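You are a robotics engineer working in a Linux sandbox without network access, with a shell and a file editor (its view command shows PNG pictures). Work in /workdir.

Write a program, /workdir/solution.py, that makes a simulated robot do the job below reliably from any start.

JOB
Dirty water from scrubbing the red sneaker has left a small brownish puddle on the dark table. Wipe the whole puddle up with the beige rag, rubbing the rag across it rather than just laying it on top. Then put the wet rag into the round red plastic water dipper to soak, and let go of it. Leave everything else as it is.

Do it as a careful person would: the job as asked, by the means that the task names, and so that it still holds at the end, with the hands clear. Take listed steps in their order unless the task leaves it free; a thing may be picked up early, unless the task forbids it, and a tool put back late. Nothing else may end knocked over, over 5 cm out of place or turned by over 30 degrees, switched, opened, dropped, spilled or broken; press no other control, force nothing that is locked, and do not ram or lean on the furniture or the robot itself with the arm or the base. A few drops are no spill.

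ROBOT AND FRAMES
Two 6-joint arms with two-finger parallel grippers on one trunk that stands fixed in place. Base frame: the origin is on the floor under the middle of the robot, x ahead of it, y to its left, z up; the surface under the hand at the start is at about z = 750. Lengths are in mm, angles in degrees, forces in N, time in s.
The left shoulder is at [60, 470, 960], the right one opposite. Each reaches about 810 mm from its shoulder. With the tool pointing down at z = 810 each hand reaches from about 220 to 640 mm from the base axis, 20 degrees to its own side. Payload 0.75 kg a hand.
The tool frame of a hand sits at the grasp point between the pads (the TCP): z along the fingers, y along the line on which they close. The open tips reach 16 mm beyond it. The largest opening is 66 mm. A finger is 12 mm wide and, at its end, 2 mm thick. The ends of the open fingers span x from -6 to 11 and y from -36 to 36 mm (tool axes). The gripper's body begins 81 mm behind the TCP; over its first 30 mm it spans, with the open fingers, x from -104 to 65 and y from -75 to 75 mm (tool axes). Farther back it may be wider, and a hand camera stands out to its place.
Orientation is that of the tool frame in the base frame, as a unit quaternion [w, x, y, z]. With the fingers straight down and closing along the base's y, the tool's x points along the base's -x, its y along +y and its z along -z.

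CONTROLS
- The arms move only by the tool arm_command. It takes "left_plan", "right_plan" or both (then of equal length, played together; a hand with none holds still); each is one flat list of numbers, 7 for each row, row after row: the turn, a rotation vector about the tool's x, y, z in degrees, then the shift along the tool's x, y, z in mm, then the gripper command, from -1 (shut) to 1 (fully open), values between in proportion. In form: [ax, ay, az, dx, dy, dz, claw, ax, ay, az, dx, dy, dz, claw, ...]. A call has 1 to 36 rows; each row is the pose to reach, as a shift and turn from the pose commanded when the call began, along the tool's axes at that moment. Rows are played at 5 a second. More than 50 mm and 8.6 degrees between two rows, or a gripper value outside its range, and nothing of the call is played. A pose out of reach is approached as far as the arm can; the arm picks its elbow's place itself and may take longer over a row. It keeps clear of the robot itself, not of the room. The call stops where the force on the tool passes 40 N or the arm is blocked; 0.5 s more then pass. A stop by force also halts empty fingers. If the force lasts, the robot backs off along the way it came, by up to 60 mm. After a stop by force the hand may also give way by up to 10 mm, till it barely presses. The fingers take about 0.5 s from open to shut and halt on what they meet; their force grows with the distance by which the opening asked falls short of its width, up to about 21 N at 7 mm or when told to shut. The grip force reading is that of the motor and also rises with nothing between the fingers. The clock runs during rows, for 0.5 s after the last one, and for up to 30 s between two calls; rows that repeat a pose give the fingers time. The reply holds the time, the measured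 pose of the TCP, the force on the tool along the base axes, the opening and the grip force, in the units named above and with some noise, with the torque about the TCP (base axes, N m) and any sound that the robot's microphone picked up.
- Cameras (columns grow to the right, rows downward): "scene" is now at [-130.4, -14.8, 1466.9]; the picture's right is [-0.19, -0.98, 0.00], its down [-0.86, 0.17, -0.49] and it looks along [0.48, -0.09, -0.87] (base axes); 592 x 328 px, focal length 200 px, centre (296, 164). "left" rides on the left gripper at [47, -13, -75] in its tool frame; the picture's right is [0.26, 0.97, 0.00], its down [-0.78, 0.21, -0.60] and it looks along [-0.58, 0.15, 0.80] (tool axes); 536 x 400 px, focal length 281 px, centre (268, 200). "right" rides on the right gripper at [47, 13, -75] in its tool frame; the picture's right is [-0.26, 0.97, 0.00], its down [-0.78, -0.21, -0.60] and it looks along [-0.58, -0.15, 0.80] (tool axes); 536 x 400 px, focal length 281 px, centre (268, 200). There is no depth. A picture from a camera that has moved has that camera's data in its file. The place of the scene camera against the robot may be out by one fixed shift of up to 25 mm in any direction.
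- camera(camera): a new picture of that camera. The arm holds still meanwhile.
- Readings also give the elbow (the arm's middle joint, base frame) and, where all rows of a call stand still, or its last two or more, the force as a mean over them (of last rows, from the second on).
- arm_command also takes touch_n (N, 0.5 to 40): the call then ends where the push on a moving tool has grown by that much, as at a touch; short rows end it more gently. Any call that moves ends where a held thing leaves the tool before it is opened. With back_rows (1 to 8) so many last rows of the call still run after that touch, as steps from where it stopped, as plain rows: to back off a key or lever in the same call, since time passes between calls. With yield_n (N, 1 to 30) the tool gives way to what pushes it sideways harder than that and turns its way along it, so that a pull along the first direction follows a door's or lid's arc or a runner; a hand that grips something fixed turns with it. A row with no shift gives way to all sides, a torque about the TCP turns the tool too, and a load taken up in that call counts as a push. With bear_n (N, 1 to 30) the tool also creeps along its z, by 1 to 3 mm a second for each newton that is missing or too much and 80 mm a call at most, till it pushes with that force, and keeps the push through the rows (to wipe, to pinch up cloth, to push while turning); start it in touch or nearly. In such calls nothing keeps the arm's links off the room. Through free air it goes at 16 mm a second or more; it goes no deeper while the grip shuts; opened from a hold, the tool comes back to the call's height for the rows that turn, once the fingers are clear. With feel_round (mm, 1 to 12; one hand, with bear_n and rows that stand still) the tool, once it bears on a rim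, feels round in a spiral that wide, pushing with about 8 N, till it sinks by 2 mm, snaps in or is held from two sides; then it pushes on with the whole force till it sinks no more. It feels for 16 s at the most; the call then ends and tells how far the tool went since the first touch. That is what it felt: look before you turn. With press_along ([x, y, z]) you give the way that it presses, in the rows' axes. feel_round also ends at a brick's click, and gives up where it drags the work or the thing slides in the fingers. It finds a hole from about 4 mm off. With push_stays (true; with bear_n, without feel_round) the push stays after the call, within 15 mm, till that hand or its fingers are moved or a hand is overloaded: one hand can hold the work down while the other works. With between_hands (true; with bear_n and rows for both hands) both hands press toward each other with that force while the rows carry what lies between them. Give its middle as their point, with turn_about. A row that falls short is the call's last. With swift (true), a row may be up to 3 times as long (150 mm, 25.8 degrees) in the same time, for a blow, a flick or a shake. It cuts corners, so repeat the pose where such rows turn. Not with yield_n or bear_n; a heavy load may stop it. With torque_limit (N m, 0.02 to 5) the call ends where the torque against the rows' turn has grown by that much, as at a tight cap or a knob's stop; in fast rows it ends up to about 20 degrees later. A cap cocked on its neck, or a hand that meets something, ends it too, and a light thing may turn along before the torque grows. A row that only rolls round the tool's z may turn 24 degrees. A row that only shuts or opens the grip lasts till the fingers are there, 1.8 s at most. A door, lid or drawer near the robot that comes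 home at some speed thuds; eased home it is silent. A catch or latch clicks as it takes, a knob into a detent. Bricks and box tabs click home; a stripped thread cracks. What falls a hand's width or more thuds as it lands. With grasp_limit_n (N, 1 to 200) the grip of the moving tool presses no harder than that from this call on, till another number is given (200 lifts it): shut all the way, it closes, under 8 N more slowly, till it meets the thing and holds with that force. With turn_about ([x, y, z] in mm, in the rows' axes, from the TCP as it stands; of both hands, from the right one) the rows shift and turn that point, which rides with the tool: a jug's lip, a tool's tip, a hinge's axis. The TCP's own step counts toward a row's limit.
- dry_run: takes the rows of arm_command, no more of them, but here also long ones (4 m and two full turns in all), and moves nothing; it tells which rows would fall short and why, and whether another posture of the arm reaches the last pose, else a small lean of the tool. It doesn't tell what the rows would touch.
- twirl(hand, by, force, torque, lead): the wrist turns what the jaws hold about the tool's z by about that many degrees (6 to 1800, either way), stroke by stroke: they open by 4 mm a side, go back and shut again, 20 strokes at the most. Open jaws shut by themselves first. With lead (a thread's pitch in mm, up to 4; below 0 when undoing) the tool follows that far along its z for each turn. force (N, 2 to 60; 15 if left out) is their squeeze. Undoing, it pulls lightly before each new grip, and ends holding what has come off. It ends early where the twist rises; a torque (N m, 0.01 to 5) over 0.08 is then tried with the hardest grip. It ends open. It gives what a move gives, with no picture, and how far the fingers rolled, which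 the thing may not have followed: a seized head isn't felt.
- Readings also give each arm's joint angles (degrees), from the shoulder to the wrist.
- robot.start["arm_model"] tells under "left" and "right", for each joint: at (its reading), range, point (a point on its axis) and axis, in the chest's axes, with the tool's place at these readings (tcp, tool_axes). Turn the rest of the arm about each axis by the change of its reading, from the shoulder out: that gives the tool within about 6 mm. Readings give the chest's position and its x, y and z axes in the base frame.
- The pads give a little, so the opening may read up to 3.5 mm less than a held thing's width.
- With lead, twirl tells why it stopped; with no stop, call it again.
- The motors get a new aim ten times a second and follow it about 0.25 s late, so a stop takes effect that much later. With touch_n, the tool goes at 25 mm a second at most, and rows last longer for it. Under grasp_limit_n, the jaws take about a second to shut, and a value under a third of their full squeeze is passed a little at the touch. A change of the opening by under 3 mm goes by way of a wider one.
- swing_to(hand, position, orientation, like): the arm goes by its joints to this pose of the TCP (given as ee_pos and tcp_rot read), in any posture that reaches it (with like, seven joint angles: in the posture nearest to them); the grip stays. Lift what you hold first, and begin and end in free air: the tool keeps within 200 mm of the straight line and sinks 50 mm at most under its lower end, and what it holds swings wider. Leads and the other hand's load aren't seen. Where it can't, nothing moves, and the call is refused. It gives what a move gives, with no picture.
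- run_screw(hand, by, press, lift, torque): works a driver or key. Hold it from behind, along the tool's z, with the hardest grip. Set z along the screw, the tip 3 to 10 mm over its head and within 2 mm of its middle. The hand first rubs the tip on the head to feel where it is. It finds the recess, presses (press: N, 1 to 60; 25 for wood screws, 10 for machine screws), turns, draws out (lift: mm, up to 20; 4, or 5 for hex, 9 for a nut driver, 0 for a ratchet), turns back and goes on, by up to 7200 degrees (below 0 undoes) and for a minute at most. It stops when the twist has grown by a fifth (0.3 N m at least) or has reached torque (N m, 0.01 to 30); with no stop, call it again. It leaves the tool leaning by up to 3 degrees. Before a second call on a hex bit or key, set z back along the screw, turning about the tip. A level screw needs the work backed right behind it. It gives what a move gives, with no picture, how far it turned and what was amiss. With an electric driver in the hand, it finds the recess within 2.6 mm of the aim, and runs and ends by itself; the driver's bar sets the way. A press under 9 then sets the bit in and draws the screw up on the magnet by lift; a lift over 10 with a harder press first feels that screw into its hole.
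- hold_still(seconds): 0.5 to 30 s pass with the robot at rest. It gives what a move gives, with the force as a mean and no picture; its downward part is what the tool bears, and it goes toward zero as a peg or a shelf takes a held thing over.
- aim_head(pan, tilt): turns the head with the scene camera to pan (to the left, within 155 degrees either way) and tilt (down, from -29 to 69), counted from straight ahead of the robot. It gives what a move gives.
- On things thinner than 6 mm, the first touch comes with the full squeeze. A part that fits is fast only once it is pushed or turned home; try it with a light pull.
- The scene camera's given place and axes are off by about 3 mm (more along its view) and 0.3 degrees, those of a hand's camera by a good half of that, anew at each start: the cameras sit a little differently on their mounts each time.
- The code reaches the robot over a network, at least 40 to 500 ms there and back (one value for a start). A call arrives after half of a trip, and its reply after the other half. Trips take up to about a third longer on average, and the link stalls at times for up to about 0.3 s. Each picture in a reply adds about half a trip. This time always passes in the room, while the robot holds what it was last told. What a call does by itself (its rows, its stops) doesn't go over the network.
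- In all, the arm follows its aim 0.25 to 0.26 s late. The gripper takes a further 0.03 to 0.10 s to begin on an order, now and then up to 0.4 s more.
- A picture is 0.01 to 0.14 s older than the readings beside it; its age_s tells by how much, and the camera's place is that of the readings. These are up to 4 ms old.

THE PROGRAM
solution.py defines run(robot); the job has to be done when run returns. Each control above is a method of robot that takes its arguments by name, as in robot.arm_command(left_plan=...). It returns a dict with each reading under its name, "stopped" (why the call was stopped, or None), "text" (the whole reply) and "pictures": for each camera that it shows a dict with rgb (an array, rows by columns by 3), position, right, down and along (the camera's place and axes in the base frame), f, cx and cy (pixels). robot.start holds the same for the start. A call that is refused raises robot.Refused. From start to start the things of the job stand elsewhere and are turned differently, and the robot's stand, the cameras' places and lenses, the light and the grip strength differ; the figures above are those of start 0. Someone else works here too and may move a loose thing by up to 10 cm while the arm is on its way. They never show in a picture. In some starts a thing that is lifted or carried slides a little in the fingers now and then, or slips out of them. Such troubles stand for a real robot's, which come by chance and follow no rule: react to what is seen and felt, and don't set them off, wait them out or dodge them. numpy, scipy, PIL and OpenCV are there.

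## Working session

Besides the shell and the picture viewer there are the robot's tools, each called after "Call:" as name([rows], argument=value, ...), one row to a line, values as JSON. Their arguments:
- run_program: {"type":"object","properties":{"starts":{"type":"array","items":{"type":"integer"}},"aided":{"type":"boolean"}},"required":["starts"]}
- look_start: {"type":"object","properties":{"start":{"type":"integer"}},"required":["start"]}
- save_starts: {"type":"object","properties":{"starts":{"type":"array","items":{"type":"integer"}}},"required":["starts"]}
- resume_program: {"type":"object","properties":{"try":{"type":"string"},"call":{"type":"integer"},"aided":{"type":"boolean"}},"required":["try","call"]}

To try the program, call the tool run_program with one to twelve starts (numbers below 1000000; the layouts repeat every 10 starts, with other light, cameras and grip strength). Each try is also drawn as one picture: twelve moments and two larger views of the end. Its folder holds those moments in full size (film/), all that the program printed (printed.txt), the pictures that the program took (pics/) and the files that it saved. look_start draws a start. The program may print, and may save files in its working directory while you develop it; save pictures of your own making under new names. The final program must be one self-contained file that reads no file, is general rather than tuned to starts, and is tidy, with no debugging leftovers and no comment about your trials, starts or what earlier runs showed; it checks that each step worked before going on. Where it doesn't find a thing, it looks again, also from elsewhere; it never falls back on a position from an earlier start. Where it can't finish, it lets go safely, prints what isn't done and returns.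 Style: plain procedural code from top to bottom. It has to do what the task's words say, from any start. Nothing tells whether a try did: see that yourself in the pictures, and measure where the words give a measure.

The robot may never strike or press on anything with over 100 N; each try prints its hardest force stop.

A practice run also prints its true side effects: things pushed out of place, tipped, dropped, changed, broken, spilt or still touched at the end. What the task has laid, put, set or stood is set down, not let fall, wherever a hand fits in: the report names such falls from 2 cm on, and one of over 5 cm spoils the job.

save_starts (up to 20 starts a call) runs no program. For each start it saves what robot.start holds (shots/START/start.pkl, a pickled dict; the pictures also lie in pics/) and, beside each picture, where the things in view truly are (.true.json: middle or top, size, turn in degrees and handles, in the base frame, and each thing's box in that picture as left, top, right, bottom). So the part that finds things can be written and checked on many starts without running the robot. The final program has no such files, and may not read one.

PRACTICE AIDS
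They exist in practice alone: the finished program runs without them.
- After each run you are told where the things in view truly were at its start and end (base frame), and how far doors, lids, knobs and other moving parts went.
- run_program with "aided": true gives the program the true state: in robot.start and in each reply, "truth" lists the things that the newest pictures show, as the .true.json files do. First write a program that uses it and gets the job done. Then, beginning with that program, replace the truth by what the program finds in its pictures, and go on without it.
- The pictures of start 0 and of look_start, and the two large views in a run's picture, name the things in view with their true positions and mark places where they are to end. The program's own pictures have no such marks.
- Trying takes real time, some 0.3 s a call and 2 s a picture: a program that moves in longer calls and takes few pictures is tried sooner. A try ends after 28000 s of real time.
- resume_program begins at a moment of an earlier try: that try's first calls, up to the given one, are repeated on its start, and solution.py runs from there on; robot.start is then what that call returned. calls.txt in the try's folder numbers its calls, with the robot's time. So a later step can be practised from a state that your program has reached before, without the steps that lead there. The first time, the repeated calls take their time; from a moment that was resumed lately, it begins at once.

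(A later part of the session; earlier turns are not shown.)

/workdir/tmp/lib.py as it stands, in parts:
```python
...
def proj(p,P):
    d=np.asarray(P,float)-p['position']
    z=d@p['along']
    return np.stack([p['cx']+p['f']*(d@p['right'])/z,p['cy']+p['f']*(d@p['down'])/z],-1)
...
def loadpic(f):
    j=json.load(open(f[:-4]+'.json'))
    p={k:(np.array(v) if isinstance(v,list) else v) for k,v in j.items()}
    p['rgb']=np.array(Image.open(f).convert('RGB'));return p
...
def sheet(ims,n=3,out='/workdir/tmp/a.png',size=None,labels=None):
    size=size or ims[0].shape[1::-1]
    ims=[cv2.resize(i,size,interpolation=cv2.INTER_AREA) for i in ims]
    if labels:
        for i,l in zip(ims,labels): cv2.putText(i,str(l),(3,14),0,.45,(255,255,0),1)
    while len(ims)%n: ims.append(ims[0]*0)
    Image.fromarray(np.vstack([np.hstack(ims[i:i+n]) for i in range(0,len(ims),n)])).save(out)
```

Call:
resume_program(try="023_start6085", call=74)

```text
start 6085: the program ran to its end; ended at 131 s after 5 calls; force stops 0; side effects: none; picture: runs/024_start6085/film.png
truly, at the start (base frame, mm): beige rag middle [292.0, -222.0, 767.0], its own corners [[314.0, -201.0, 752.0], [388.0, -211.0, 760.0], [212.0, -325.0, 759.0], [245.0, -159.0, 753.0]], 41% lying open; red water dipper middle [391.0, 271.0, 812.0], turned -147.0 degrees; black-bristled shoe brush middle [431.0, -181.0, 768.0], turned -108.0 degrees; brass wire brush middle [422.0, -351.0, 760.0], turned -83.0 degrees; left black boot middle [626.0, -197.0, 835.0], turned 1.0 degrees; black detail brush middle [445.0, -374.0, 760.0], turned -85.0 degrees
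truly, at the end (base frame, mm): red water dipper middle [391.0, 271.0, 812.0], turned -147.0 degrees; right red sneaker middle [385.0, -447.0, 801.0], turned -41.0 degrees; black-bristled shoe brush middle [431.0, -181.0, 768.0], turned -108.0 degrees; soap pump middle [349.0, -698.0, 912.0], slid to -0.0 (shut 0.0, open 10.0); pump top middle [348.0, -694.0, 823.0], turned -90.0 degrees; blue scrubbing brush middle [239.0, -603.0, 765.0], turned -111.0 degrees; brass wire brush middle [422.0, -351.0, 760.0], turned -83.0 degrees; black detail brush middle [445.0, -374.0, 760.0], turned -85.0 degrees; blue-bristled block brush middle [508.0, -367.0, 767.0], turned 170.0 degrees; clear spray cap middle [442.0, -689.0, 848.0], turned -90.0 degrees; soap pump bottle middle [348.0, -694.0, 813.0], turned -90.0 degrees; inner lace end middle [547.0, -508.0, 783.0]; white spray cap middle [439.0, -732.0, 867.0], turned -102.0 degrees; boot lace end middle [597.0, -341.0, 818.0]
truly, parts that move: soap pump slides from 0 (shut) to 10 (open) mm: -0 at the start, -0 to -0 on the way, -0 at the end
```

Call:
resume_program(try="023_start520135", call=73)

```text
start 520135: the program ran to its end; ended at 129 s after 5 calls; force stops 0; side effects: none; picture: runs/025_start520135/film.png
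truly, at the start (base frame, mm): beige rag middle [292.0, -222.0, 767.0], its own corners [[314.0, -201.0, 752.0], [388.0, -211.0, 760.0], [212.0, -325.0, 759.0], [245.0, -159.0, 753.0]], 41% lying open; red water dipper middle [391.0, 271.0, 812.0], turned -147.0 degrees; black-bristled shoe brush middle [431.0, -181.0, 768.0], turned -108.0 degrees; brass wire brush middle [422.0, -351.0, 760.0], turned -83.0 degrees; left black boot middle [626.0, -197.0, 835.0], turned 1.0 degrees; black detail brush middle [445.0, -374.0, 760.0], turned -85.0 degrees
truly, at the end (base frame, mm): red water dipper middle [391.0, 271.0, 812.0], turned -147.0 degrees; right red sneaker middle [385.0, -447.0, 801.0], turned -41.0 degrees; black-bristled shoe brush middle [431.0, -181.0, 768.0], turned -108.0 degrees; soap pump middle [349.0, -698.0, 912.0], slid to -0.0 (shut 0.0, open 10.0); pump top middle [348.0, -694.0, 823.0], turned -90.0 degrees; blue scrubbing brush middle [239.0, -603.0, 765.0], turned -111.0 degrees; brass wire brush middle [422.0, -351.0, 760.0], turned -83.0 degrees; black detail brush middle [445.0, -374.0, 760.0], turned -85.0 degrees; blue-bristled block brush middle [508.0, -367.0, 767.0], turned 170.0 degrees; white cleaner spray button middle [442.0, -689.0, 856.0], slid to -0.0 (shut 0.0, open 4.0); clear spray cap middle [442.0, -689.0, 848.0], turned -90.0 degrees; soap pump bottle middle [348.0, -694.0, 813.0], turned -90.0 degrees; inner lace end middle [547.0, -508.0, 783.0]; white spray cap middle [439.0, -732.0, 867.0], turned -102.0 degrees; boot lace end middle [597.0, -341.0, 818.0]
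truly, parts that move: white cleaner spray button slides from 0 (shut) to 4 (open) mm: -0 at the start, -0 to -0 on the way, -0 at the end; soap pump slides from 0 (shut) to 10 (open) mm: -0 at the start, -0 to -0 on the way, -0 at the end
```

```bash
cd /workdir; cp main.py solution.py; cmp solution.py runs/023_start6085/solution.py && echo restored
cd tmp; python - <<'EOF'
import glob
from lib import *
ims=[];lab=[]
for d in ('024_start6085','025_start520135'):
    for f in sorted(glob.glob(f'/workdir/runs/{d}/pics/*_left.png'))[-2:]:
        p=loadpic(f); im=(255*(p['rgb']/255.)**.7).astype(np.uint8).copy()
        box=np.array([[180,-15,750],[180,125,750],[300,125,750],[300,-15,750]])
        cv2.polylines(im,[proj(p,box).astype(np.int32)],True,(0,255,0),1)
        ims.append(im);lab.append(d)
sheet(ims,2,size=(804,600),labels=lab)
EOF
```

```text
restored
```

View /workdir/tmp/a.png

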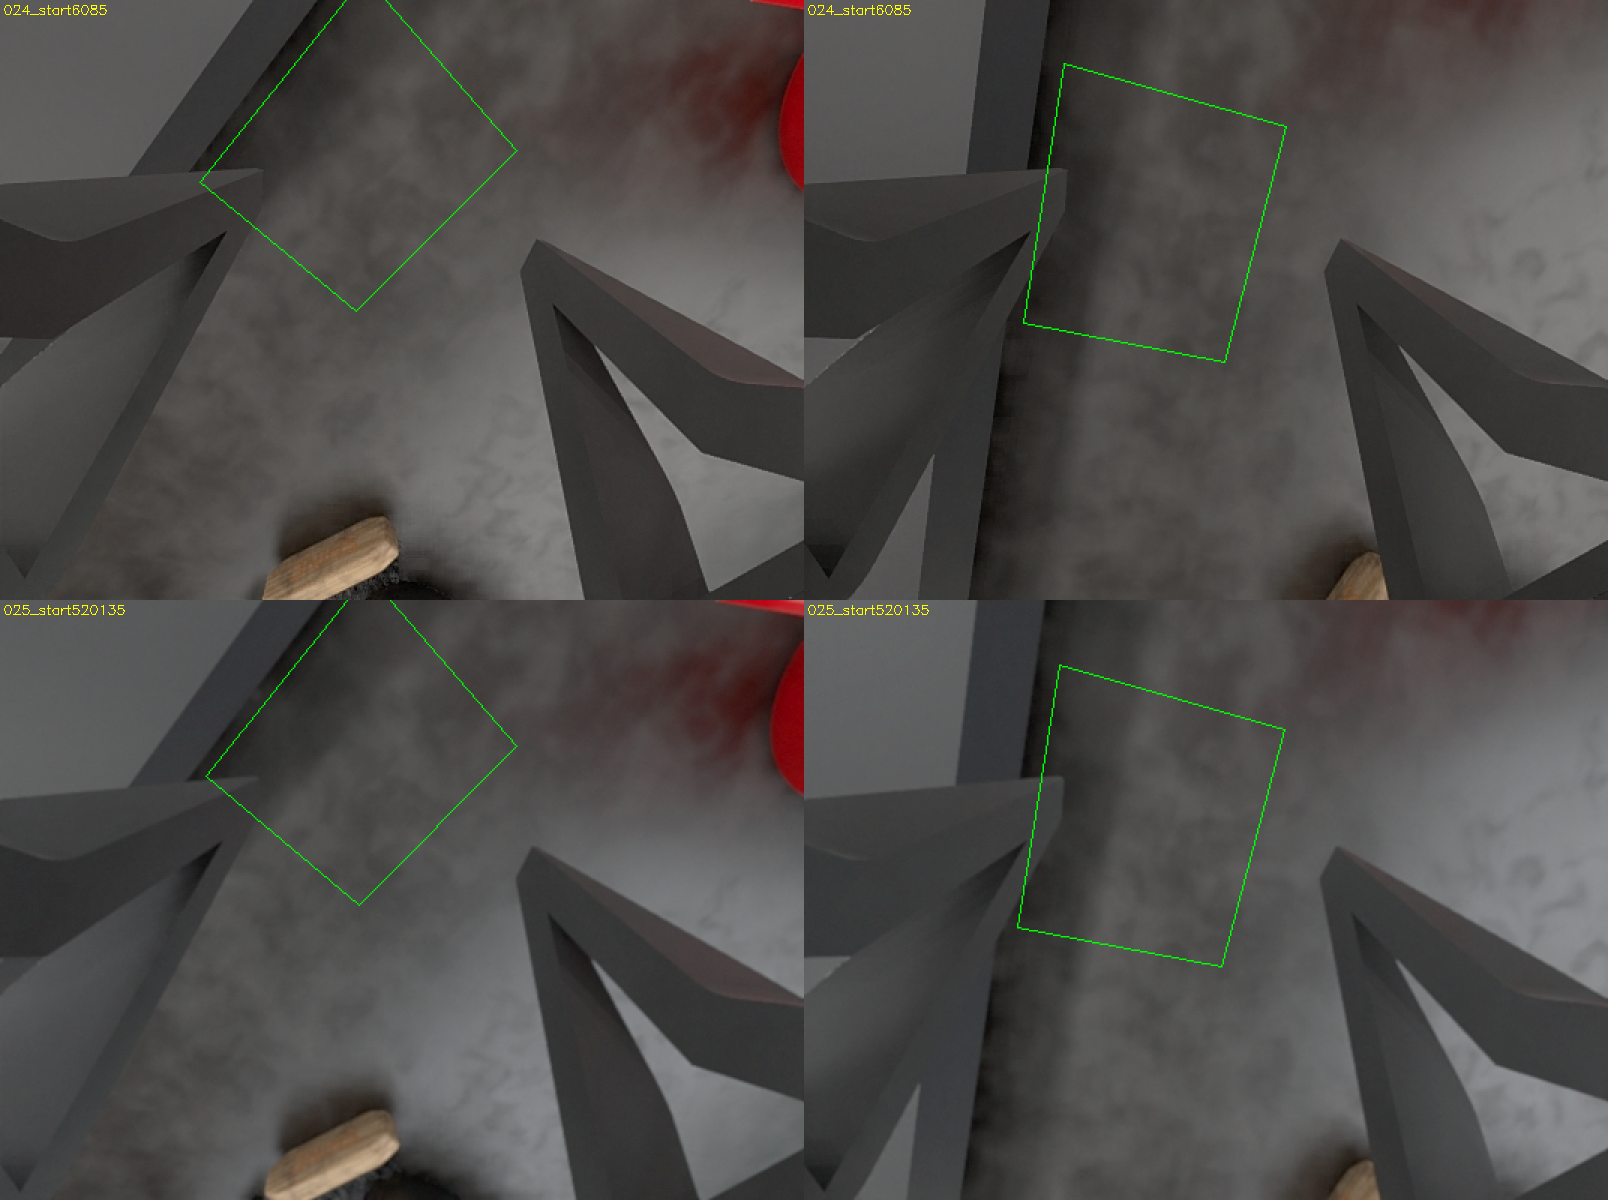

